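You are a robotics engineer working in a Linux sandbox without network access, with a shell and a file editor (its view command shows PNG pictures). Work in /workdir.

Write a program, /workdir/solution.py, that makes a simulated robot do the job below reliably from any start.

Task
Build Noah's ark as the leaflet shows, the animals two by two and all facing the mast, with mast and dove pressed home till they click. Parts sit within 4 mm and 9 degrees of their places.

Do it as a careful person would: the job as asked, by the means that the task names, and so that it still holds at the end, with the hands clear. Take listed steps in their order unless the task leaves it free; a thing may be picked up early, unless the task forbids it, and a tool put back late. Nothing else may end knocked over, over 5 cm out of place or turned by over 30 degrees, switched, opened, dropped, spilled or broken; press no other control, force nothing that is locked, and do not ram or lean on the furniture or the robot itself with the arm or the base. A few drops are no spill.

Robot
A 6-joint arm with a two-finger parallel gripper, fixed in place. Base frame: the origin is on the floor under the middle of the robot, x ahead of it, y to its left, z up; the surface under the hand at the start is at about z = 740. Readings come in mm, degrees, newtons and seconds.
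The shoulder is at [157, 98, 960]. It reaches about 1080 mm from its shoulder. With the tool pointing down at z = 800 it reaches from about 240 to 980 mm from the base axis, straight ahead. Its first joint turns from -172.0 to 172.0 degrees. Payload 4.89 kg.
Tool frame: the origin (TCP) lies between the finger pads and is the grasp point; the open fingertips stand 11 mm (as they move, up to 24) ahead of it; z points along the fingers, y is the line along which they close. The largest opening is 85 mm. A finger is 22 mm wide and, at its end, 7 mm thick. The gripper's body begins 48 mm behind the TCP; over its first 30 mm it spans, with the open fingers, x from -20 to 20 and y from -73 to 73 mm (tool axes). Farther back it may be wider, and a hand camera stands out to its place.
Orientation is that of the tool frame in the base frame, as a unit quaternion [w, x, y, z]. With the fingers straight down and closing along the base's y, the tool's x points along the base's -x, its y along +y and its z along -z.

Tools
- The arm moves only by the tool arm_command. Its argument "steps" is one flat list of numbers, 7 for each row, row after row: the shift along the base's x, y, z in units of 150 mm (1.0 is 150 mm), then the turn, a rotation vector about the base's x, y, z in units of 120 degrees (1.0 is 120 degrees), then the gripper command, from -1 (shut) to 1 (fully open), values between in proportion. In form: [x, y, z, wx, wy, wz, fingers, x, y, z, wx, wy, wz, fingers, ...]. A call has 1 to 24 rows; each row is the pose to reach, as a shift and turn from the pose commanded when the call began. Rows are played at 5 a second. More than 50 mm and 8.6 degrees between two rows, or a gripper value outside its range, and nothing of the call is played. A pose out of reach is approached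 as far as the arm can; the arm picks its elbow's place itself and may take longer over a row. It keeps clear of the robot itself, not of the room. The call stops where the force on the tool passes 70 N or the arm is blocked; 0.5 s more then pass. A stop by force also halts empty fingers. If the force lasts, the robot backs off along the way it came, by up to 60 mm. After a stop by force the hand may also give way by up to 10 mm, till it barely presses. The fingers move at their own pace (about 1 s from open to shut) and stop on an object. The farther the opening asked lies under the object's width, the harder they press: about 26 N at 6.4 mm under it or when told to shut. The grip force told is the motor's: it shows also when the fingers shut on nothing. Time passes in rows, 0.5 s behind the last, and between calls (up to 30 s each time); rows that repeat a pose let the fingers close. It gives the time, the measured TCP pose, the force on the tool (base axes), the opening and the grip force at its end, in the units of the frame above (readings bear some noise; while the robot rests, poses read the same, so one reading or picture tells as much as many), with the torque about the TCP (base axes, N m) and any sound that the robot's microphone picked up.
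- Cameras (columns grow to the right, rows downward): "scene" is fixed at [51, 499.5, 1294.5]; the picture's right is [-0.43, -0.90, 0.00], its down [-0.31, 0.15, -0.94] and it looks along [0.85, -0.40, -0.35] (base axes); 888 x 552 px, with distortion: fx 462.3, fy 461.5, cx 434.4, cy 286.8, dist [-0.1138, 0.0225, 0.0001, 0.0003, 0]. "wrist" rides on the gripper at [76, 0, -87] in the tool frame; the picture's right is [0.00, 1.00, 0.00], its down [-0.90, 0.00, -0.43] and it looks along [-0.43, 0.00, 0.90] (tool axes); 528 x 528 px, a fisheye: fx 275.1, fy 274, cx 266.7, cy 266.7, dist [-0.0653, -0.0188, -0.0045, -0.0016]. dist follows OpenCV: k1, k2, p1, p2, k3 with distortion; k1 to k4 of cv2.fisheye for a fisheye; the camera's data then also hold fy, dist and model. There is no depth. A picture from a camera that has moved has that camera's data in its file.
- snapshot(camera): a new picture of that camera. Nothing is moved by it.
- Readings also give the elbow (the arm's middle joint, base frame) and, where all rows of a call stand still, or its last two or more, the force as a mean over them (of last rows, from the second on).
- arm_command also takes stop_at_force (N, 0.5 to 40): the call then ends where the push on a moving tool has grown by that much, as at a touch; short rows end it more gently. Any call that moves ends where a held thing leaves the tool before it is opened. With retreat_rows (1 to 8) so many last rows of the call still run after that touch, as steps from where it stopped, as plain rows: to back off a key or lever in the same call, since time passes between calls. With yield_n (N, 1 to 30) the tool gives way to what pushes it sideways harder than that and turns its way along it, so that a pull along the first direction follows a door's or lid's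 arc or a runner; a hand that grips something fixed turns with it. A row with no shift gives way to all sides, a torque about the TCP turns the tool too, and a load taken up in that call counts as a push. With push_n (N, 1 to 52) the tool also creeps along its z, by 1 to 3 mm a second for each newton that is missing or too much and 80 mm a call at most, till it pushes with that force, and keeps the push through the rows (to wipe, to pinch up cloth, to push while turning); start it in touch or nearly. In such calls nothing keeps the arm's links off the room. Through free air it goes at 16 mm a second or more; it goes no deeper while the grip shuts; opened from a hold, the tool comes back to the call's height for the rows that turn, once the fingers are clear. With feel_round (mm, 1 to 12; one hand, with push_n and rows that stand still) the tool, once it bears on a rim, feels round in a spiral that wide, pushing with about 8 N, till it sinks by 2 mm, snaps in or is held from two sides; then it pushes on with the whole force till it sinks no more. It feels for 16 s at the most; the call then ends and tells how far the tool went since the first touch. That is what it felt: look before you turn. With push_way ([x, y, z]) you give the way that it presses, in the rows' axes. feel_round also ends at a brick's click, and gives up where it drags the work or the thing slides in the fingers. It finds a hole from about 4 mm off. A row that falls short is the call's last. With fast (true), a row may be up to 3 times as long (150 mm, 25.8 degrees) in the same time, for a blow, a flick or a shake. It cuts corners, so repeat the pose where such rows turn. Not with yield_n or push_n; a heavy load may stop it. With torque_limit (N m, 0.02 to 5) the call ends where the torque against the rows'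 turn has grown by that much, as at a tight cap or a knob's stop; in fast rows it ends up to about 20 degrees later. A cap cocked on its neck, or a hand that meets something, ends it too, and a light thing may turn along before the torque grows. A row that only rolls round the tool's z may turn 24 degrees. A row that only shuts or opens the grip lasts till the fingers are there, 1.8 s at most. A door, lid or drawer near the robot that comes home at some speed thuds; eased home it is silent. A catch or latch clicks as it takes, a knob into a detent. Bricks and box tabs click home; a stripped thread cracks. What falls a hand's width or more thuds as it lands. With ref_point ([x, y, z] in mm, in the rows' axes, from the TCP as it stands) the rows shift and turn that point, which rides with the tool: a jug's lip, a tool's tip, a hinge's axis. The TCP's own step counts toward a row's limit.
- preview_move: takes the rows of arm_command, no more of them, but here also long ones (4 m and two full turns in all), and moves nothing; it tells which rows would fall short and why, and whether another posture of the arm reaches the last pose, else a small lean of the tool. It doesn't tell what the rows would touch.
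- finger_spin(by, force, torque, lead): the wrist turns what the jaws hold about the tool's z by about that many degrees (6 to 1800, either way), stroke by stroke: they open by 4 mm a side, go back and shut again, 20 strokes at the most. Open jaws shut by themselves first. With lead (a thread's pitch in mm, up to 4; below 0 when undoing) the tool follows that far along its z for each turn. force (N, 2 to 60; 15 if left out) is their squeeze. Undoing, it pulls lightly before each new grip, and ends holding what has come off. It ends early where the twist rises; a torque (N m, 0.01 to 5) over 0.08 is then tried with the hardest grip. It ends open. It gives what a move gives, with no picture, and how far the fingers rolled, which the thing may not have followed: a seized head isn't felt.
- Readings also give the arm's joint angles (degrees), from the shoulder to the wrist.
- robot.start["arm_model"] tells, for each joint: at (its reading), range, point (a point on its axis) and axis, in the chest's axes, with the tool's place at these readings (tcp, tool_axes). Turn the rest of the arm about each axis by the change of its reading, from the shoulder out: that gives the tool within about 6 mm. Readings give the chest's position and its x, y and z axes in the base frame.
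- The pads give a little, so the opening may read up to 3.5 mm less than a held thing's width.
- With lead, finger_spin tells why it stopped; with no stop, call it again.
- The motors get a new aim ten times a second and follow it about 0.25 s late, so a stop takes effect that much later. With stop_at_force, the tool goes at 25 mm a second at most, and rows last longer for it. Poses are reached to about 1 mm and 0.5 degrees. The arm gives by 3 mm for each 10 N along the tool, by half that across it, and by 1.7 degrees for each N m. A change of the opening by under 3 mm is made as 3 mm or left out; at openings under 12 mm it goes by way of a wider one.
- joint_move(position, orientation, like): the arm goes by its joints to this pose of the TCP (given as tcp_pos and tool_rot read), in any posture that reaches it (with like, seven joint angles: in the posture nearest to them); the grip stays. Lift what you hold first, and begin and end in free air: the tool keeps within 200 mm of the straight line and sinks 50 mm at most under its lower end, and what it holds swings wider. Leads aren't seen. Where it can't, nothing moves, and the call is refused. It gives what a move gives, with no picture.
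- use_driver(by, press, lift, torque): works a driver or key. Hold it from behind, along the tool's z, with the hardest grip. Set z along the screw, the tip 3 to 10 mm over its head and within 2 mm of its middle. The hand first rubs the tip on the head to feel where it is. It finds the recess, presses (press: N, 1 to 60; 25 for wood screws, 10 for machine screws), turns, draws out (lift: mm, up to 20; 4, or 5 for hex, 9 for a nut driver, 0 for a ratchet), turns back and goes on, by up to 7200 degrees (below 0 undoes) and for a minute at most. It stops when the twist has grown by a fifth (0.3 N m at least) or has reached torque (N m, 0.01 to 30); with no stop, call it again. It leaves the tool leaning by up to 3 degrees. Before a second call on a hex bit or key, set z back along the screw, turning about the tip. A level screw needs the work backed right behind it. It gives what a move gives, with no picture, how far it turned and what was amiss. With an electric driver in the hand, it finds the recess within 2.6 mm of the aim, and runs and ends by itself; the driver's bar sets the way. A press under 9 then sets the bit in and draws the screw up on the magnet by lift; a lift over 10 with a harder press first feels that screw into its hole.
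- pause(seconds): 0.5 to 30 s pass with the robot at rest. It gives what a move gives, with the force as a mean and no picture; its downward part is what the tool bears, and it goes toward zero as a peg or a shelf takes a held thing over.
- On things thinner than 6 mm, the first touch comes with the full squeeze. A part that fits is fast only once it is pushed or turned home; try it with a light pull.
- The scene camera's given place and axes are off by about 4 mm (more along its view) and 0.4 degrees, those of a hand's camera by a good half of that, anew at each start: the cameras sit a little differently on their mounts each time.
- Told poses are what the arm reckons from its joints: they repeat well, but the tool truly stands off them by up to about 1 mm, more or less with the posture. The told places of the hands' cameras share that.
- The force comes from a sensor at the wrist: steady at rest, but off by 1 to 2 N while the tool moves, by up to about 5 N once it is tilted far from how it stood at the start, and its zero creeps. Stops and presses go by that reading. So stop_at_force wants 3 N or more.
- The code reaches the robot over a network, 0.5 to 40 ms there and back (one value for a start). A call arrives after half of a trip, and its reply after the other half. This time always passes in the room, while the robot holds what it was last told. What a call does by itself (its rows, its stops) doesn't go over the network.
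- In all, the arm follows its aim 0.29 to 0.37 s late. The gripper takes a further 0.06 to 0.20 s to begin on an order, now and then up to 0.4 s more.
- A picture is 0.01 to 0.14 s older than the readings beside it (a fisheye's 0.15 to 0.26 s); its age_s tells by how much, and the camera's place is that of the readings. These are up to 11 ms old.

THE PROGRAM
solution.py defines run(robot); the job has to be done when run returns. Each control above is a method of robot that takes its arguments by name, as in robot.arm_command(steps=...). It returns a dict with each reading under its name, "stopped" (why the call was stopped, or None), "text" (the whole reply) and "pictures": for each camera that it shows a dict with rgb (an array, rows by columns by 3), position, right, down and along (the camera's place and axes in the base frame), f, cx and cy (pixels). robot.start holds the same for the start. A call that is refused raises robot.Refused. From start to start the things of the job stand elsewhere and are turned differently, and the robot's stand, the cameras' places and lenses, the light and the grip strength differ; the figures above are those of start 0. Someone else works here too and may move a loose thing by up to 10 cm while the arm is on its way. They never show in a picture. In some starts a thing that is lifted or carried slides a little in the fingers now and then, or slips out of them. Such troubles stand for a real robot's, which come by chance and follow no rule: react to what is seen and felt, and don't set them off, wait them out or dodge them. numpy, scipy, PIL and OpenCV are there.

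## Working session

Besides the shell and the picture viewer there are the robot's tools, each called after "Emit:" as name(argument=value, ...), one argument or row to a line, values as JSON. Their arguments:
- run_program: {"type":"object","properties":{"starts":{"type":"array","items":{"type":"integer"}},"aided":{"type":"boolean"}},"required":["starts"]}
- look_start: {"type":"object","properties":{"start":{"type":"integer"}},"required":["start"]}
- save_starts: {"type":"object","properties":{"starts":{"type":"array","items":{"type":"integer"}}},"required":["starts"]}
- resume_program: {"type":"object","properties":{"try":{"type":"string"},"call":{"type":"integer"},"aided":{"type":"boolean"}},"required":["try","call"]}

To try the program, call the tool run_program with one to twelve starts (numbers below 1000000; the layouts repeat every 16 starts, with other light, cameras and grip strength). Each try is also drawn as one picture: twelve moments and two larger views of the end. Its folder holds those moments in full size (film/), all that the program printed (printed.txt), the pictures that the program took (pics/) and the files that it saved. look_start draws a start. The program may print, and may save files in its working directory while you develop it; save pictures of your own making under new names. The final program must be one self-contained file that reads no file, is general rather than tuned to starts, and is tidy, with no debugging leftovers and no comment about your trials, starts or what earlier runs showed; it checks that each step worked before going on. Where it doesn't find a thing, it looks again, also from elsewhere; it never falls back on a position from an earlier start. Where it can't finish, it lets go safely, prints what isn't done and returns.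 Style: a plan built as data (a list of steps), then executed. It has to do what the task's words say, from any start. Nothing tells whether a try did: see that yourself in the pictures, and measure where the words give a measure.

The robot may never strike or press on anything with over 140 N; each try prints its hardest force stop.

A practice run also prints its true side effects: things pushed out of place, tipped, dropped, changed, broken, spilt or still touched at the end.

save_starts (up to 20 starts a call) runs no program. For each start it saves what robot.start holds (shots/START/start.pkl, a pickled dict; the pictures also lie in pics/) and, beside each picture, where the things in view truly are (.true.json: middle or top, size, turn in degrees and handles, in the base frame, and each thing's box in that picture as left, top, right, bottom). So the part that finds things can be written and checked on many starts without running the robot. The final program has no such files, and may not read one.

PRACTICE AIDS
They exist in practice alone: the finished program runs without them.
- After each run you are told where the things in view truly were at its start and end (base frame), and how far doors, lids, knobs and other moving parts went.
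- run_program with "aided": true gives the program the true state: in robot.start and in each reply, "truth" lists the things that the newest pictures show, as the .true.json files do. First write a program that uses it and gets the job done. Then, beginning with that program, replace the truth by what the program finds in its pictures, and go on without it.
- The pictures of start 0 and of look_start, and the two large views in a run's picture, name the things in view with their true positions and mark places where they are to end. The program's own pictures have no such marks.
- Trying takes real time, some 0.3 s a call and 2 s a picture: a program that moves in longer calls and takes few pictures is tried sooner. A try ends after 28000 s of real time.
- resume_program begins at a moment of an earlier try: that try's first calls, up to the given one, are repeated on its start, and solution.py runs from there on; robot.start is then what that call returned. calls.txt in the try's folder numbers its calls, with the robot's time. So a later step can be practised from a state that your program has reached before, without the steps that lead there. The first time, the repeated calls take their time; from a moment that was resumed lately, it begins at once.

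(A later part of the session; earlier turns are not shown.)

```bash
cd /workdir && cat src/35_scene.py
```

```text
# ---------------------------------------------------------------- what stands where

@dataclass(eq=False)
class Thing:
    name: str
    pose: np.ndarray
    holder: "Thing" = None
    faced: bool = False
    turned: bool = False

    @property
    def shape(self):
        return shape_of(self.name)

    @property
    def middle(self):
        return apply(self.pose, self.shape.middle)

    def covers(self, point, margin=8.0):
        point = apply(inverse(self.pose), point)
        return bool((point > self.shape.low - margin).all() and (point < self.shape.high + margin).all())


class Scene:
    """The things on the table as the pictures have shown them."""

    CELL = 5.0
    CORNER = np.array([-100.0, -1100.0])
    GRID = np.indices((300, 460)).T * CELL + CORNER
    SLIDING = (9, 9, 0.05, 0, 0, 9)
    TUMBLED = (6, 6, 4, 9, 9, 12)

    def __init__(self):
        self.things, self.table = [], None

    def named(self, name):
        return [thing for thing in self.things if thing.name == name]

    def solids(self, *without):
        return [(thing.shape, thing.pose) for thing in self.things if thing not in without and thing.name != "board"]

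    def move(self, thing, pose):
        """Moves a thing together with all that it holds."""
        change, thing.pose = pose @ inverse(thing.pose), pose
        for other in self.things:
            if other.holder is thing:
                self.move(other, change @ other.pose)

    def mosaic(self, views, images, height):
        """The mean of the images as seen on a level plane, from above."""
        points = np.dstack([self.GRID, np.full(self.GRID.shape[:2], TABLE_Z + height)])
        total, weight = 0, 0.02
        for view, image in zip(views, images):
            pixels = view.project(points)
            share = sample(view.open, pixels) * (250 / np.linalg.norm(points - view.pose[:3, 3], axis=2)) ** 2
            total, weight = total + sample(image, pixels) * share, weight + share
        return np.float32(total / weight)

    def cells(self, points):
        """The cells under the convex hull of some points."""
        mask = np.zeros(self.GRID.shape[:2], np.uint8)
        outline = cv2.convexHull(np.int32((points[:, :2] - self.CORNER) / self.CELL * 16))
        return cv2.fillConvexPoly(mask, outline, 1, shift=4)

    def find_table(self, views):
        bare = np.uint8(self.mosaic(views, [view.likeness(["table"]) for view in views], 0) > 0.6)
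        count, labels = cv2.connectedComponents(cv2.morphologyEx(bare, cv2.MORPH_OPEN, np.ones((3, 3))))
        if count > 1:
            top = self.GRID[labels == np.bincount(labels.ravel())[1:].argmax() + 1]
            outline = cv2.boxPoints(cv2.minAreaRect(np.float32(top)))
            self.table = Shape(prism(outline, 2, TABLE_Z - 20, TABLE_Z), spacing=60)

    def find_flat(self, name, views, yaws):
        """The pose at which a broad thing's level top best stands out from the table, or None."""
        shape = shape_of(name)
        height = 0 if name == "board" else shape.high[2]
        outline = rectangle(0, 15, 420, 30) if name == "board" else shape.corners[:, :2]
        seen = self.mosaic(views, [view.likeness(COATS[name]) - view.likeness(["table"]) for view in views], height)
        seen *= self.cells(self.table.corners)
        for thing in self.things if name != "hull" else ():
            seen *= 1 - self.cells(apply(thing.pose, thing.shape.corners))
        best, found, half = 0.42, None, int(np.linalg.norm(outline, axis=1).max() / self.CELL) + 7
        for yaw in yaws:
            inside = np.zeros((2 * half + 1,) * 2, np.float32)
            corners = (outline @ turn(z=yaw)[:2, :2].T) / self.CELL + half
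            cv2.fillConvexPoly(inside, cv2.convexHull(np.int32(corners * 16)), 1, shift=4)
            border = cv2.dilate(inside, np.ones((9, 9))) - cv2.dilate(inside, np.ones((3, 3)))
            if name == "board":
                border *= (np.indices(inside.shape).T - half) @ turn(z=yaw)[:2, 1] < 5
            within, without = (cv2.filter2D(seen, -1, mask / mask.sum()) for mask in (inside, border))
            score = np.sqrt(within.clip(0) * (-without).clip(0))
            _, top, _, (column, row) = cv2.minMaxLoc(score)
            if top > best:
                best, found = top, shift(*self.GRID[row, column], TABLE_Z) @ turn(z=yaw)
        log("flat", name, best)
        return found

    def evidence(self, view, coat):
        """Per pixel: 1 where a coat shows that no known thing explains, -1 where the ground shows."""
        table = view.draw(self.table, np.eye(4))
        layers = {paint: view.likeness([paint]) * (table if paint in ("pale", *WOOD) else 1) for paint in coat}
        for thing in self.things:
            for paint in coat:
                if paint in COATS[thing.name] or thing.name in ROUND or (thing.name == "board" and paint in WOOD):
                    layers[paint] *= 1 - cv2.dilate(view.draw(thing.shape, thing.pose), np.ones((3, 3)))
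        like = sum(layers.values()) + (self.litter(view) if coat == WOOD else 0)
        return cv2.morphologyEx(like, cv2.MORPH_OPEN, np.ones((3, 3))) - view.ground(coat)

    def litter(self, view):
        """The patches of the hull and the rack with edges that nothing known explains: wood on wood shows only so."""
        bare = np.zeros_like(view.open)
        for thing in self.named("hull") + self.named("rack"):
            for loop, value in [(thing.shape.faces[0], 1)] + [(hole, 0) for hole in thing.shape.marks]:
                cv2.fillPoly(bare, [np.int32(view.project(apply(thing.pose, subdivided(loop))).round())], value)
        for thing in self.things:
            if thing.name in GRIPS:
                bare &= 1 - view.draw(thing.shape, thing.pose)
        edges = cv2.Canny(np.uint8(view.smooth), 50, 100) & cv2.erode(bare & view.open, np.ones((7, 7)))
        return cv2.morphologyEx(edges, cv2.MORPH_CLOSE, cv2.getStructuringElement(cv2.MORPH_ELLIPSE, (35, 35)))

    def peaks(self, views, images, heights, where):
        """Points among the given cells at which most views show the evidence."""
        seen = np.array([cv2.GaussianBlur(self.mosaic(views, images, height), (0, 0), 0.7) for height in heights])
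        seen *= where
        while seen.max() > 0.12:
            layer, row, column = np.unravel_index(seen.argmax(), seen.shape)
            yield np.r_[self.GRID[row, column], TABLE_Z + heights[layer]]
            for image, height in zip(seen, heights):
                if abs(height - heights[layer]) < 25:
                    image[np.linalg.norm(self.GRID - self.GRID[row, column], axis=2) < 32] = 0

    @staticmethod
    def best_views(views, point, count=5):
        """The nearest views that show a point, from different sides."""
        pixels = [view.project(point + 12 * np.r_[np.eye(3), -np.eye(3)]) for view in views]
        worth = {view: sample(view.open, at[None]).mean() ** 2 / np.linalg.norm(view.pose[:3, 3] - point)
                 for view, at in zip(views, pixels)}
        chosen = []
        while len(chosen) < count and max(worth.values()) > 1 / 900:
            chosen.append(max(worth, key=worth.get))
            way = unit(chosen[-1].pose[:3, 3] - point)
            worth = {view: value * min(1, 2.5 * np.linalg.norm(unit(view.pose[:3, 3] - point) - way))
                     for view, value in worth.items()}
        return chosen

    @staticmethod
    def slide(shape, pose, images, span):
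        """Slides a pose over the table to where its silhouettes cover the most evidence; gives that sum too."""
        offsets = np.dstack([np.indices((21, 21)).T * span / 10 - span, np.zeros((21, 21))])
        middle, total = apply(pose, shape.middle), 0
        for view, image in images.items():
            scale = view.lens.focal[0] / np.linalg.norm(view.pose[:3, 3] - middle)
            half, room = int(shape.radius * scale * 1.15) + 2, int(span * scale * 1.5) + 2
            centre = view.project(middle)
            mask = view.draw(shape, pose, centre.round() - half, (2 * half + 1,) * 2)
            window = sample(image, np.indices((2 * (half + room) + 1,) * 2).T + centre.round() - half - room)
            covered = cv2.matchTemplate(window, np.float32(mask), cv2.TM_CCORR)
            total = total + sample(covered, view.project(middle + offsets) - centre + room) / scale
        return total.max(), shift(*offsets[np.unravel_index(total.argmax(), total.shape)]) @ pose

    def guesses(self, name, point, images, fallen):
        """The likeliest poses of a part near a point."""
        shape, tries = shape_of(name), []
        for rest in rests_of(name)[:None if fallen else 1]:
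            upright = abs(rest[2, 2]) > 0.99
            turns = 15 if upright and name in ROUND else 180 if upright and name in REVERSIBLE else 360
            for yaw in range(0, turns, 15):
                pose = shift(*point[:2], self.floor_at(point)) @ turn(z=yaw) @ rest
                tries.append(self.slide(shape, pose, images, max(20.0, shape.radius * 0.7)))
        poses = [pose for _, pose in sorted(tries, key=itemgetter(0), reverse=True)]
        return [self.slide(shape, pose, images, 8.0)[1] for pose in distinct(poses, 7 if fallen else 3)]

    @staticmethod
    def leaning_guesses(name, point, images):
        """Poses in any attitude whose silhouettes just fill the evidence near a point, by a narrowing random search."""
        shape, chance, ways, patches = shape_of(name), np.random.default_rng(0), oval(0, 0, 1, count=16).T, []
        for view, image in images.items():
            scale, pixels = view.lens.focal[0] / np.linalg.norm(view.pose[:3, 3] - point), np.indices(image.shape).T
            patch = (image > 0.5) & (np.linalg.norm(pixels - view.project(point), axis=2) < 2 * shape.radius * scale)
            if patch.sum() > 20:
                off = (cv2.distanceTransform(np.uint8(~patch), cv2.DIST_L2, 3) / scale).clip(0, 20) * view.open
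                patches.append((view, scale, off, np.quantile(pixels[patch] @ ways, 0.98, axis=0)))
        skin, poses = chance.permutation(shape.skin)[:100] - shape.middle, np.array([shift(*point)] * 90)
        for spread in np.geomspace(1.5, 0.04, 16) if patches else ():
            spins = Rotation.from_rotvec(chance.normal(0, spread, (90 * 20, 3))).as_matrix().reshape(90, 20, 3, 3)
            trials = poses[:, None].repeat(21, 1)
            trials[:, 1:, :3, :3] = spins @ trials[:, 1:, :3, :3]
            trials[:, 1:, :3, 3] += chance.normal(0, min(spread, 0.6) * shape.radius / 2.5, (90, 20, 3))
            clouds = (skin @ trials[..., :3, :3].swapaxes(2, 3) + trials[..., None, :3, 3]).reshape(-1, len(skin), 3)
            misfit = 0
            for view, scale, off, extent in patches:
                pixels = view.project(np.float32(clouds))
                misfit += 2 * sample(off, pixels).mean(1) + (extent - (pixels @ ways).max(1)).clip(0).mean(1) / scale
            misfit = misfit.reshape(90, 21)
            poses = trials[np.arange(90), misfit.argmin(1)][misfit.min(1).argsort()]
        return distinct(poses @ shift(*-shape.middle), 8)

    def judge(self, name, pose, images, fallen):
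        """A guess fitted to the pictures: how well it explains them (0 to 1), and the thing."""
        shape, views = shape_of(name), list(images)
        freedom, reaches = (self.TUMBLED, (8, 6, 4, 3, 2)) if fallen else (self.SLIDING, (6, 4, 2))
        pose, share = fit(name, pose, views, freedom, self.solids(), reaches)
        for rest in rests_of(name) if fallen else ():
            settled = self.settled(name, pose, rest)
            if max(apart(settled, unrolled(name, pose))) < 12:
                settled, fair = fit(name, settled, views, self.SLIDING, self.solids(), (3, 2))
                if fair + 0.08 > share:
                    pose, share = settled, fair + 0.08
        quality = (share + self.overlap(shape, pose, images)) / 2
        if COATS[name] == ("pale",):
            shades = np.concatenate([view.tints[view.draw(shape, pose) * images[view] > 0.5, 2] for view in views])
            whiteness = (shades + 0.12).sum() / (len(shades) + 1)
            quality -= np.clip(whiteness if name == "elephant" else -whiteness, 0, 0.12)
        return quality, Thing(name, unrolled(name, pose))

    def settled(self, name, pose, rest):
        """The pose in which a part lies squarely in one of its rests that is nearest to a pose."""
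        middle = apply(pose, shape_of(name).middle)
        return shift(*middle[:2], self.floor_at(middle)) @ turn(z=yaw_of(unrolled(name, pose) @ inverse(rest))) @ rest

    def overlap(self, shape, pose, images):
        """How well the silhouettes agree with the evidence in and round them (0 to 1)."""
        right, wrong = 0.0, 1.0
        for view, image in images.items():
            mask = view.draw(shape, pose)
            inside, around = image[(mask & view.open) > 0], image[cv2.dilate(mask, np.ones((17, 17))) > mask]
            in_sight = view.in_sight(apply(pose, shape.skin[::9]), self.solids()).mean()
            impossible = max(inside.clip(0).sum() - in_sight * len(inside), 0)
            right += inside.clip(0).sum() - impossible
            wrong += impossible + around.clip(0).sum() - inside.clip(None, 0).sum() + 0.15 * (1 - abs(inside)).sum()
        return right / (right + wrong)

    def floor_at(self, point):
        """The height of the table, or of the broad thing on it, under a point."""
        for thing in self.named("hull") + self.named("rack"):
            outline = cv2.convexHull(np.float32(apply(thing.pose, thing.shape.corners)[:, :2]))
            top = thing.pose[2, 3] + thing.shape.high[2]
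            if point[2] > top - 12 and cv2.pointPolygonTest(outline, tuple(map(float, point[:2])), False) > 0:
                return top
        return TABLE_Z

    def find_parts(self, names, views, fallen=False, seats=()):
        """Adds those of the named parts that the views show standing about, or also lying about or in their seats."""
        where = self.cells(self.table.corners)
        for thing in self.named("board"):
            where &= 1 - self.cells(apply(thing.pose, thing.shape.corners))
        for coat in sorted({COATS[name] for name in names}, key=lambda coat: (coat == ("pale",), coat)):
            wanted = [name for name in names if COATS[name] == coat]
            images = {view: self.evidence(view, coat) * view.open for view in views}

            def near(point):
                return {view: images[view] for view in self.best_views(views, point)}

            heights = [8, 25, DECK + 8, DECK + 25, DECK + 55] if fallen else [min(shape_of(name).middle[2] for name in wanted)]
            found = [self.judge(seat.name, seat.pose, near(seat.middle), True)
                     for seat in seats if seat.name in wanted and near(seat.middle)]
            hints = [thing.middle for quality, thing in found if quality > 0.35]
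            for point in chain(islice(self.peaks(views, list(images.values()), heights, where), len(wanted) + 4), hints):
                chosen = near(point)
                for guess in (partial(self.guesses, fallen=fallen), self.leaning_guesses)[:1 + fallen] if len(chosen) > fallen else ():
                    if not any(quality > 0.8 and thing.covers(point) for quality, thing in found):
                        found += [self.judge(name, pose, chosen, fallen)
                                  for name in sorted(set(wanted)) for pose in guess(name, point, chosen)]
            added = []
            for quality, thing in sorted(found, key=lambda pair: -pair[0]):
                alone = all(np.linalg.norm(thing.middle - other.middle) > 22 for other in added)
                if quality > 0.6 and alone and thing.name in wanted:
                    log("  found", thing.name, thing.middle, yaw_of(thing.pose), thing.pose[2, :3], quality)
                    wanted.remove(thing.name)
                    added.append(thing)
            self.things += added

    def find_stowed(self, holder_name, names, views):
        """Adds the rack or the stand, unless it is known, and those of the named parts that stand in it."""
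        if not self.named(holder_name):
            pose = self.find_flat(holder_name, views, range(0, 180, 4))
            if pose is None:
                return
            pose, share = fit(holder_name, pose, self.best_views(views, pose[:3, 3]), self.SLIDING, reaches=(8, 4, 2))
            log("holder", holder_name, pose[:3, 3], share)
            if share < 0.4:
                return
            ends = [pose @ turn(z=spin) for spin in (0, 180)]
            self.things.append(Thing(holder_name, max(ends, key=lambda end: self._rainbow_at(end, views))))
        holder, names = self.named(holder_name)[0], list(names)
        for name, y in STOWED[holder_name]:
            part = Thing(name, holder.pose @ shift(0, y, STOWED_AT), holder)
            if name in names and all(np.linalg.norm(part.middle - other.middle) > 20 for other in self.named(name)):
                close = self.best_views(views, part.middle)
                part.pose, share = fit(name, part.pose, close, (2, 1, 0.3, 0.5, 0.3, 1), self.solids(), (3, 2), part.pose)
                log("  stowed", name, share)
                if share > 0.45:
                    names.remove(name)
                    self.things.append(part)

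    @staticmethod
    def _rainbow_at(rack, views):
        pose = rack @ shift(0, dict(STOWED["rack"])["rainbow"], STOWED_AT)
        return sum((view.draw(shape_of("rainbow"), pose) * view.likeness(STRIPES)).sum() for view in views)

    def find_boards(self, views, yaw):
        for _ in range(3):
            pose = self.find_flat("board", views, yaw + np.arange(-20, 21, 2))
            if pose is None:
                return
            self.things.append(Thing("board", pose))

    def remove(self, thing):
        """Forgets a thing and all that it holds."""
        self.things.remove(thing)
        for other in [other for other in self.things if other.holder is thing]:
            self.remove(other)

    def gone(self, view):
        """The things in whose place a view shows the bare table."""
        bare, gone = view.likeness(["table"]), []
        for thing in self.things:
            if thing.holder is None and thing.name != "board":
                mask = view.draw(thing.shape, thing.pose)
                if bare[(mask & view.open) > 0].sum() > max(0.35 * mask.sum(), 150):
                    gone.append(thing)
        return gone
```

```bash
cd /workdir && cat src/40_arm.py src/50_plan.py
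```

```text
# ---------------------------------------------------------------- the arm

class Trouble(Exception):
    """A step did not go as it should."""


class Hopeless(Trouble):
    """Trying the step again would not help."""


def hand_at(point, yaw, lean=0.0):
    """The tool pointing down at a point; the camera looks toward the yaw, and a lean tips the fingers that way."""
    return shift(*point) @ turn(z=yaw) @ turn(y=180 - lean)


class Kinematics:
    """The arm's links, in the elbow-up posture in which it starts."""

    LOW = np.array([-165, -60, 12, 15, 25, -170])
    HIGH = np.array([165, 108, 150, 205, 155, 170])

    def __init__(self, start):
        model = start["arm_model"]
        points = np.array(model["point"]) + start["chest position"]
        tcp = np.array(model["tcp"]) + start["chest position"]
        across = np.array(model["axis"][1])
        self.root = points[0]
        self.upper, self.fore = (np.linalg.norm(np.cross(points[b] - points[a], across)) for a, b in ((1, 3), (3, 4)))
        self.link = abs((points[6] - points[5]) @ model["axis"][5])
        self.side = (points[5] - points[0]) @ across
        self.hand = (tcp - points[5]) @ model["axis"][6]

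    def frames(self, q):
        """The poses of the elbow, the first wrist joint and the tool."""
        elbow = shift(*self.root) @ turn(z=q[0]) @ turn(y=q[1]) @ shift(z=self.upper) @ turn(y=q[2])
        wrist = elbow @ shift(z=self.fore) @ turn(y=-q[3])
        tool = wrist @ shift(self.link, self.side) @ turn(x=90 - q[4]) @ turn(z=-q[5]) @ shift(z=-self.hand)
        return elbow, wrist, tool @ turn(y=180)

    def joints(self, tool, slack=0):
        """The joint angles for a tool pose, or None where they pass their limits by more than the slack."""
        centre = tool[:3, 3] - self.hand * tool[:3, 2] - self.root
        radius = np.hypot(centre[0], centre[1])
        if radius < self.side + 100:
            return None
        pan = np.degrees(np.arctan2(centre[1], centre[0]) - np.arcsin(self.side / radius))
        back = turn(z=-pan)[:3, :3]
        centre, axes = back @ centre, back @ tool[:3, :3]
        pitch = np.arctan2(axes[0, 2], -axes[2, 2])
        x, z = centre[0] - self.link * np.cos(pitch), centre[2] - self.link * np.sin(pitch)
        cosine = (x * x + z * z - self.upper ** 2 - self.fore ** 2) / (2 * self.upper * self.fore)
        if abs(cosine) > 1:
            return None
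        bend = np.arccos(cosine)
        lean = np.arctan2(x, z) - np.arctan2(self.fore * np.sin(bend), self.upper + self.fore * cosine)
        link = np.array([np.cos(pitch), 0, np.sin(pitch)]) @ axes
        q = np.r_[pan, np.degrees([lean, bend, lean + bend + pitch, np.arccos(axes[1, 2]),
                                   np.arctan2(link[1], -link[0])])]
        return q if (q >= self.LOW - slack).all() and (q <= self.HIGH + slack).all() else None


class Arm:
    """Plays tool poses on the robot and keeps track of the commanded pose."""

    OPEN = 85.0

    def __init__(self, robot):
        self.robot, self.links = robot, Kinematics(robot.start)
        self.reply, self.opening, self.catches = robot.start, self.OPEN, 0
        self.pose = self.measured

    @property
    def measured(self):
        pose = shift(*self.reply["tcp_pos"])
        pose[:3, :3] = Rotation.from_quat(np.roll(self.reply["tool_rot"], -1)).as_matrix()
        return pose

    @property
    def gap(self):
        return self.reply["finger_gap"]

    @property
    def force(self):
        return np.array(self.reply.get("mean force", self.reply["wrist_force"]))

    def note(self, reply):
        """Keeps a reply, and counts the catches that have been heard to take and not to let go again."""
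        self.reply, heard = reply, str(reply.get("heard"))
        self.catches = max(self.catches + heard.count("snap") + heard.count("click") - heard.count("pop"), 0)
        if reply.get("heard"): log("   heard", heard, self.catches)

    def line(self, goal, step=40.0, start=None):
        """Rows along a straight line."""
        start = self.pose if start is None else start
        way, spin = goal[:3, 3] - start[:3, 3], turn_between(start, goal)
        count = int(max(np.linalg.norm(way) / step, np.linalg.norm(spin) / 8)) + 1
        return [shift(*(start[:3, 3] + way * part)) @ turn(*(spin * part)) @ shift(*-start[:3, 3]) @ start
                for part in np.arange(1, count + 1) / count]

    def play(self, poses, opening=None, **options):
        """Runs through the poses; gives why the arm stopped early, or None."""
        self.opening = self.opening if opening is None else float(np.clip(opening, 0, self.OPEN))
        for first in range(0, len(poses), 24):
            rows, origin = poses[first:first + 24], self.pose
            steps = [[*(pose[:3, 3] - origin[:3, 3]) / 150, *turn_between(origin, pose) / 120,
                      2 * self.opening / self.OPEN - 1] for pose in rows]
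            try:
                self.note(self.robot.arm_command(steps=np.ravel(steps).tolist(), **options))
            except self.robot.Refused as refusal:
                raise Trouble(str(refusal)) from refusal
            self._follow(rows[-1])
            if self.reply["stopped"]:
                return self.reply["stopped"]
        return None

    def _follow(self, aim):
        measured = self.measured
        distance, angle = apart(aim, measured)
        trust = 1.0 if distance > 2 or angle > 1 else 0.2
        self.pose = turn(*turn_between(aim, measured) * trust) @ aim
        self.pose[:3, 3] = aim[:3, 3] + (measured[:3, 3] - aim[:3, 3]) * trust

    def move(self, goal, step=40.0, opening=None, **options):
        return self.play(self.line(goal, step), opening, **options)

    def feel(self, goal, force=4.0, step=4.0, above=None):
        """Lines up above a goal and goes down to it until something is touched; tells whether that happened."""
        self.pose = self.measured
        above = shift(z=self.pose[2, 3] - goal[2, 3]) @ goal if above is None else above
        return bool(self.play(self.line(above, step) + self.line(goal, step, above), stop_at_force=force))

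    def press(self, force):
        """Pushes straight down with a force while giving way to the sides, and then eases off."""
        for push in (force, 1.5):
            self.play([self.pose] * 9, push_n=push, push_way=[0, 0, -1], yield_n=max(push / 9, 1))
            log("   pushed", push, self.reply["wrist_force"], self.measured[:3, 3], self.reply["stopped"])

    def grip(self, opening):
        self.play([self.pose], opening)

    def rest(self):
        self.note(self.robot.pause(seconds=0.5))


# ---------------------------------------------------------------- grasps and ways

# For each part: its width in the fingers, how far down it the fingertips may go, and the places along it to grip.
GRIPS = {"lion": (14, 14, (0, -11, 11)), "elephant": (14, 16, (0, -11, 11)), "sheep": (14, 14, (0, -11, 11)),
         "giraffe": (14, 33, (2,)), "dove": (12, 18, (0,)), "gable": (6, 36, (0,)), "wall": (6, 20, (0, -32, 32)),
         "roof": (10, 36.5, (0, -20, 20, -40, 40)), "rainbow": (8, 100, (0,)), "blue doll": (20.5, 16, (0,)),
         "purple doll": (20.5, 16, (0,)), "mast": (12, 57, (0,)), "ring": (31, 3.5, (0,))}
# To turn a fallen part: points to pinch, each with the line along which the fingers close and the width there.
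X, Y, Z = np.eye(3)
BASE_PINCHES = [((0, 0, 3), X, 36), ((11, 0, 5), Y, 14), ((-11, 0, 5), Y, 14)]
DOLL_PINCHES = [((0, 0, 22), Y, 20.5), ((0, 0, 44.5), Y, 19), ((0, 0, 6), Y, 20.5), ((0, 0, 27), Z, 54)]
PINCHES = {"lion": [((0.2, 0, 38), (0.99, 0, -0.14), 43.5), ((8, 0, 23.7), Z, 47.5), ((0, 0, 28), Y, 14),
                    ((13, 0, 39), Y, 14), *BASE_PINCHES],
           "elephant": [((0.2, 0, 33), X, 42.5), ((2, 0, 24), Z, 48), ((-9, 0, 23.4), Z, 47), ((0, 0, 30), Y, 14),
                        ((12, 0, 40), Y, 14), ((-12, 0, 37), Y, 14), *BASE_PINCHES],
           "sheep": [((1.2, 0, 30.8), (0.96, 0, 0.28), 41.5), ((-2, 0, 19.4), Z, 38.7), ((0, 0, 26), Y, 14),
                     ((-11, 0, 31), Y, 14), *BASE_PINCHES],
           "giraffe": [((-2.6, 0, 37), X, 30), ((9.9, 0, 58), (0.99, 0, -0.135), 7.6), ((2, 0, 39), Y, 14),
                       ((10, 0, 58), Y, 14), ((14, 0, 74), Y, 14), *BASE_PINCHES],
           "dove": [((0.2, 0, 25), X, 36), ((-5, 0, 20.6), Z, 41), ((0, 0, 26), Y, 12), ((0, 0, 3), X, 19),
                    ((0, 0, 8), Y, 19)],
           "gable": [((0, 0, 32), X, 76), ((0, 0, 10), X, 76), ((0, 0, 36.9), Z, 73.8)]
                    + [((x, 0, z), Y, 6) for x, z in ((0, 48), (0, 62), (0, 12), (-27, 18), (27, 18))],
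           "wall": [((x, 0, 19.5), Z, 39) for x in (0, -22, 22, -45, 45)] + [((x, 0, 29), Y, 6) for x in (0, -38, 38)],
           "roof": [((x, 0, 45), Y, 10) for x in (0, -40, 40)]
                   + [((x, 32 * side, 11.3), (0, 0.62 * side, 0.78), 4) for x in (0, -40, 40) for side in (-1, 1)],
           "rainbow": [((x, 0, z), line, width) for x in (-45.5, 45.5) for z in (58, 20) for line, width in ((X, 21), (Y, 8))]
                      + [((0, 0, 113.5), Z, 21), ((0, 0, 113.5), Y, 8)],
           "blue doll": DOLL_PINCHES, "purple doll": DOLL_PINCHES,
           "mast": [((0, 0, z), Y, 12) for z in (70, 45, 15)] + [((0, 0, 105), Y, 8)],
           "ring": [((0, 0, 10), turn(z=spin)[1, :3], 31) for spin in range(0, 180, 30)] + [((0, 0, 8), Z, 16)]}
LEANS = (0, 12, -12, 25, -25, 38, -38, 50, -50)
PICK_ROOM, RELEASE_ROOM = 12.0, 8.0


@dataclass(eq=False)
class Grasp:
    """Tool poses in a part's axes: once it is held, and before the shutting fingers have squared it up."""
    tool: np.ndarray
    approach: np.ndarray
    width: float
    opening: float
    cost: float
    exact: bool = True
    slanting: bool = False  # whether the hand comes along its fingers rather than from above


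@dataclass
class Move:
    """A part taken with a grasp and put in a pose."""
    cost: float
    grasp: Grasp
    pose: np.ndarray


def clearance(tool, boxes, points):
    """The least distance, up to 25, from points to boxes that ride with the tool."""
    local = np.float32(apply(inverse(tool), points))
    local = local[((local > boxes[:, 0].min(0) - 25) & (local < boxes[:, 1].max(0) + 25)).all(1)][:, None]
    outside = np.maximum(np.float32(boxes[:, 0]) - local, local - np.float32(boxes[:, 1])).clip(0)
    return float(np.sqrt((outside ** 2).sum(2).min(initial=25 ** 2)))


def lowest(tool, boxes):
    return tool[2, 3] + np.minimum(boxes[:, 0] * tool[2, :3], boxes[:, 1] * tool[2, :3]).sum(1).min()


@lru_cache(None)
def grasps_of(name):
    """The ways to hold an upright part; the best first."""
    width, floor, places = GRIPS[name]
    back, grasps = shift(z=10 - fingertip(width)), []
    for x, yaw, lean in product(places, range(0, 360, 15 if name in ROUND else 180), LEANS):
        pinch = x, 0, floor + 10 * np.cos(np.radians(lean)) + 11 * np.sin(np.radians(abs(lean)))
        tool, cost = hand_at(pinch, yaw, lean) @ back, abs(x - places[0]) / 8 + abs(lean) / 8
        if clearance(tool, hand_boxes(width)[-3:], shape_of(name).skin) > 1:
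            grasps.append(Grasp(tool, tool, width, width + PICK_ROOM, cost))
            for skew in (-25, 25) if name not in ROUND and abs(lean) > 30 else ():
                grasps.append(Grasp(tool, hand_at(pinch, yaw + skew, lean) @ back, width, width + 42, cost + 10, False))
    return sorted(grasps, key=lambda grasp: grasp.cost)


@lru_cache(None)
def turning_grasps(name, *ups):
    """The ways to hold a part that keep the fingers off the table whichever of some sides is up; the best first."""
    shape, grasps = shape_of(name), []
    floors = [np.array([[*up, -(shape.corners @ up).min()]] * 3) for up in ups]
    for (point, line, width), sign, roll in product(PINCHES[name], (1, -1), range(0, 360, 9)):
        pinch, boxes = shift(*point), hand_boxes(width)
        pinch[:3, :3] = Rotation.align_vectors(np.multiply(line, sign), Y)[0].as_matrix() @ turn(y=roll)[:3, :3]
        lean = np.degrees(np.arccos((-np.array(ups) @ pinch[:3, 2]).min().clip(-1, 1)))
        for bite, side in product((11, 8, 6, 4, 3, 2, 1.3), (0, 1, -1)) if lean < 60 else ():
            tool = pinch @ shift(side * (11 - bite), 0, bite - fingertip(width))
            if min(lowest(floor @ tool, boxes) for floor in floors) > 1.1:
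                if clearance(tool, hand_boxes(width + 3), shape.skin) > 0.4:
                    cost = lean / 8 + 9 / bite + np.linalg.norm(point - shape.middle) / 10
                    grasps.append(Grasp(tool, tool, width, min(width + PICK_ROOM, Arm.OPEN), cost, False))
                    grasps.append(Grasp(tool, tool, width, width + 6, cost + 6, False, lean > 8))
                    for skew in (-25, 25) if name not in ROUND and width < 15 and lean > 30 else ():
                        askew = shift(*point) @ turn(*skew * np.array(ups[0])) @ shift(*np.negative(point)) @ tool
                        grasps.append(Grasp(tool, askew, width, width + 42, cost + 10, False))
                    break
    return sorted(grasps, key=lambda grasp: grasp.cost)


@lru_cache(None)
def ways_up(name):
    """A part's rests in rows: upright, those from which one move stands it up, and those that take two."""
    rows, left = [rests_of(name)[:1]], rests_of(name)[1:]
    for _ in range(2):
        near = [any(turning_grasps(name, up_of(rest), up_of(other)) for other in rows[-1]) for rest in left]
        rows.append([rest for rest, is_near in zip(left, near) if is_near])
        left = [rest for rest, is_near in zip(left, near) if not is_near]
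    return rows


def hover(name, pose, tool, slanting=False):
    """The pose above a part from which the open fingers slide to a tool pose without meeting it."""
    top = apply(pose, shape_of(name).corners)[:, 2].max()
    way = -tool[:3, 2] if slanting else Z - tool[:3, 1] * tool[2, 1]
    return shift(*way / way[2] * max(top + 12 - lowest(tool, hand_boxes(12)[:2]), 40)) @ tool


class Planner:
    """Finds grasps for a part, and ways, that keep clear of everything else in the scene."""

    def __init__(self, scene, links, part=None):
        self.scene, self.links, self.part = scene, links, part
        self.others = [thing for thing in scene.things if thing is not part]
        self.points = np.concatenate([apply(thing.pose, thing.shape.skin) for thing in self.others] + [[(0, 0, 0)]])
        self.known_access, self.known_spots, self.known_routes = {}, {}, {}

    def access(self, pose, relative, opening, slanting=False):
        """The cost of coming down to a tool pose given in the part's axes; infinite where it can't be."""
        key = pose.tobytes(), relative.tobytes(), opening, slanting
        if key not in self.known_access:
            self.known_access[key] = self._access(pose, pose @ relative, hand_boxes(opening), slanting)
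        return self.known_access[key]

    def _access(self, pose, tool, boxes, slanting):
        if self.links.joints(tool) is None or min(lowest(tool, boxes), lowest(tool, boxes[4:]) - 5) < TABLE_Z + 1:
            return np.inf
        above = hover(self.part.name, pose, tool, slanting)
        if self.links.joints(shift(z=25) @ above) is None:
            return np.inf
        points = self.points[self.points[:, 2] > lowest(tool, boxes) - 1.5]
        points = points[(abs(points[:, :2] - apply(tool, (0, 0, -90))[:2]) < 200).all(1)]
        least = 25
        for stage in np.linspace(tool, above, 4):
            least = min(least, clearance(stage, boxes, points))
            if least < 1.5:
                return np.inf
        return max(20 / least - 2, 0)

    def best(self, start, goals, grasps):
        """The cheapest move from a pose to one of the goals, or None."""
        choice = Move(np.inf, None, None)
        for grasp in grasps:
            if grasp.cost + 0.5 >= choice.cost:
                break
            first = grasp.cost + self.access(start, grasp.approach, grasp.opening, grasp.slanting)
            for goal in goals:
                if first + 0.5 < choice.cost:
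                    cost = first + self.access(goal, grasp.tool, grasp.width + RELEASE_ROOM)
                    choice = Move(cost, grasp, goal) if cost < choice.cost else choice
        return choice if choice.grasp else None

    def free_spots(self, rest):
        """Poses on the table with room for the part to rest, the handiest first."""
        if rest.tobytes() not in self.known_spots:
            self.known_spots[rest.tobytes()] = [spot for _, spot in sorted(self._spots(rest), key=itemgetter(0))]
        return self.known_spots[rest.tobytes()]

    def _spots(self, rest):
        scene = self.scene
        free = cv2.erode(scene.cells(scene.table.corners), np.ones((13, 13)))
        for thing in self.others:
            free &= 1 - scene.cells(apply(thing.pose, thing.shape.corners))
        gaps = np.uint8((cv2.distanceTransform(free, cv2.DIST_L2, 5) * scene.CELL).clip(0, 60))
        stretch = (abs(np.linalg.norm(scene.GRID - self.links.root[:2], axis=2) - 640) - 120).clip(0)
        for yaw in range(0, 360, 30):
            foot = scene.cells(apply(shift(*scene.GRID[20, 20]) @ turn(z=yaw) @ rest, self.part.shape.corners))
            room = cv2.erode(gaps, foot[:41, :41])
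            cost = np.where((room > 10) & (stretch < 260), stretch / 4 - room, np.inf)
            for _ in range(7):
                if cost.min() < np.inf:
                    row, column = np.unravel_index(cost.argmin(), cost.shape)
                    spot = shift(*scene.GRID[row, column], TABLE_Z) @ turn(z=yaw) @ rest
                    yield cost.min() + apart(spot, self.part.pose)[0] / 10, spot
                    cv2.circle(cost, (int(column), int(row)), 14, np.inf, -1)

    def grasps(self, start, end=None):
        """The grasps for a move to a pose on the table, or else to a place that calls for an exact hold."""
        name, upright = self.part.name, tilt_of(start) < 30
        if end is None or (self.part.holder and start is self.part.pose):
            return [grasp for grasp in grasps_of(name) if grasp.exact and upright]
        if upright and tilt_of(end) < 1 and self.graspable(start, grasps_of(name)):
            return grasps_of(name)
        return turning_grasps(name, up_of(start), up_of(end))

    def graspable(self, pose, grasps):
        return any(self.access(pose, grasp.approach, grasp.opening, grasp.slanting) < np.inf for grasp in grasps)

    def way_out(self):
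        """The shift that takes the part from where it lies without catching on anything; straight up if that does."""
        skin, others = apply(self.part.pose, self.part.shape.skin), cKDTree(self.points)
        for slope, heading in product((90, 45, 15), range(0, 360, 30)) if not self.part.holder else ():
            way = (turn(z=heading) @ turn(y=-slope))[:3, 0]
            if all(others.query(skin + way * length)[0].min() > 1.5 for length in range(8, 41, 8)):
                if others.query(skin + way * 40 + Z * 25)[0].min() > 1.5:
                    return shift(*way * 40)
        return shift(z=25)

    def routes(self, start, goals, count):
        """The first moves of ways to get from a pose to a goal in so many moves, each with the cost of all."""
        if count == 1:
            yield from filter(None, [self.best(start, goals, self.grasps(start))])
        for rest in chain(*ways_up(self.part.name)[:count - 1]):
            for spot in self.free_spots(rest):
                move, key = self.best(start, [spot], self.grasps(start, rest)), (spot.tobytes(), count)
                if move and key not in self.known_routes:
                    self.known_routes[key] = next(self.routes(spot, goals, count - 1), None)
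                if move and self.known_routes[key]:
                    yield Move(move.cost + self.known_routes[key].cost, move.grasp, spot)

    def next_move(self, goals):
        """The first of the fewest moves that bring the part to one of the goals, or None."""
        open_goal = any(self.best(goal, [goal], self.grasps(goal)) for goal in goals)
        for count in range(1, 6) if open_goal else ():
            moves = list(islice(self.routes(self.part.pose, goals, count), 8))
            if moves:
                return min(moves, key=attrgetter("cost"))
        return None

    def move_away(self, point):
        """A move that takes the part, lying as it does, away from a point, or None."""
        start = self.part.pose
        rest = rest_near(self.part.name, start)
        spots = [spot for spot in self.free_spots(rest) if np.linalg.norm(spot[:3, 3] - point) > 190]
        return self.best(start, spots, self.grasps(start, rest))

    def across(self, start, goal, straight=True, step=45.0):
        """Rows that turn the joints evenly; with straight, the TCP keeps to a line. None if out of reach."""
        ends = [self.links.joints(pose, slack=4) for pose in (start, goal)]
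        if ends[0] is None or ends[1] is None:
            return None
        count = int(max(apart(start, goal)[0] / step, apart(start, goal)[1] / 8)) + 1
        while True:
            rows = [start] + [self.links.frames(q)[2] for q in np.linspace(*ends, count + 1)[1:-1]] + [goal]
            if straight:
                rows = [shift(*(point - row[:3, 3])) @ row
                        for row, point in zip(rows, np.linspace(start[:3, 3], goal[:3, 3], count + 1))]
            if (np.array([apart(*pair) for pair in zip(rows, rows[1:])]) < (46, 8.1)).all():
                return rows[1:] if all(self.links.joints(row, slack=4) is not None for row in rows) else None
            count += 1 + count // 8

    def raised(self, pose, z):
        """A pose taken up to a height, with the fingers tipped outward if the arm needs that to reach."""
        top, (x, y) = shift(z=z - pose[2, 3]) @ pose, unit(pose[:2, 3] - self.links.root[:2])
        for lean in range(0, 30, 4):
            top[:3, :3] = (turn(y * lean, -x * lean) @ pose)[:3, :3]
            if self.links.joints(top, slack=2) is not None:
                break
        return top

    def clear(self, rows, boxes, margins):
        points = self.points[self.points[:, 2] > min(lowest(row, boxes) for row in rows) - 25]
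        return all(min(clearance(row, boxes, points), lowest(row, boxes) - TABLE_Z) > margin
                   for row, margin in zip(rows, margins))

    def way(self, start, goal, boxes):
        """The lowest clear way from one pose to another: the rows up, across and down."""
        high = max(start[2, 3], goal[2, 3])
        for margin, z, straight in product((16, 5), np.arange(high, max(high, TABLE_Z + 380) + 1, 15), (True, False)):
            first, last = self.raised(start, z), self.raised(goal, z)
            legs = [self.across(start, first, step=30), self.across(first, last, straight), self.across(last, goal, step=25)]
            if any(leg is None for leg in legs):
                continue
            rows = [first] + legs[1]
            rows += [shift(*(a[:3, 3] - b[:3, 3]) / 2) @ b for a, b in zip(rows, rows[1:])]
            margins = [min(margin, *(1 + 0.4 * sum(apart(row, end)) for end in (start, goal, first, last)))
                       for row in rows]
            if self.clear(rows, boxes, margins):
                return legs
        raise Trouble("there is no clear way")
```

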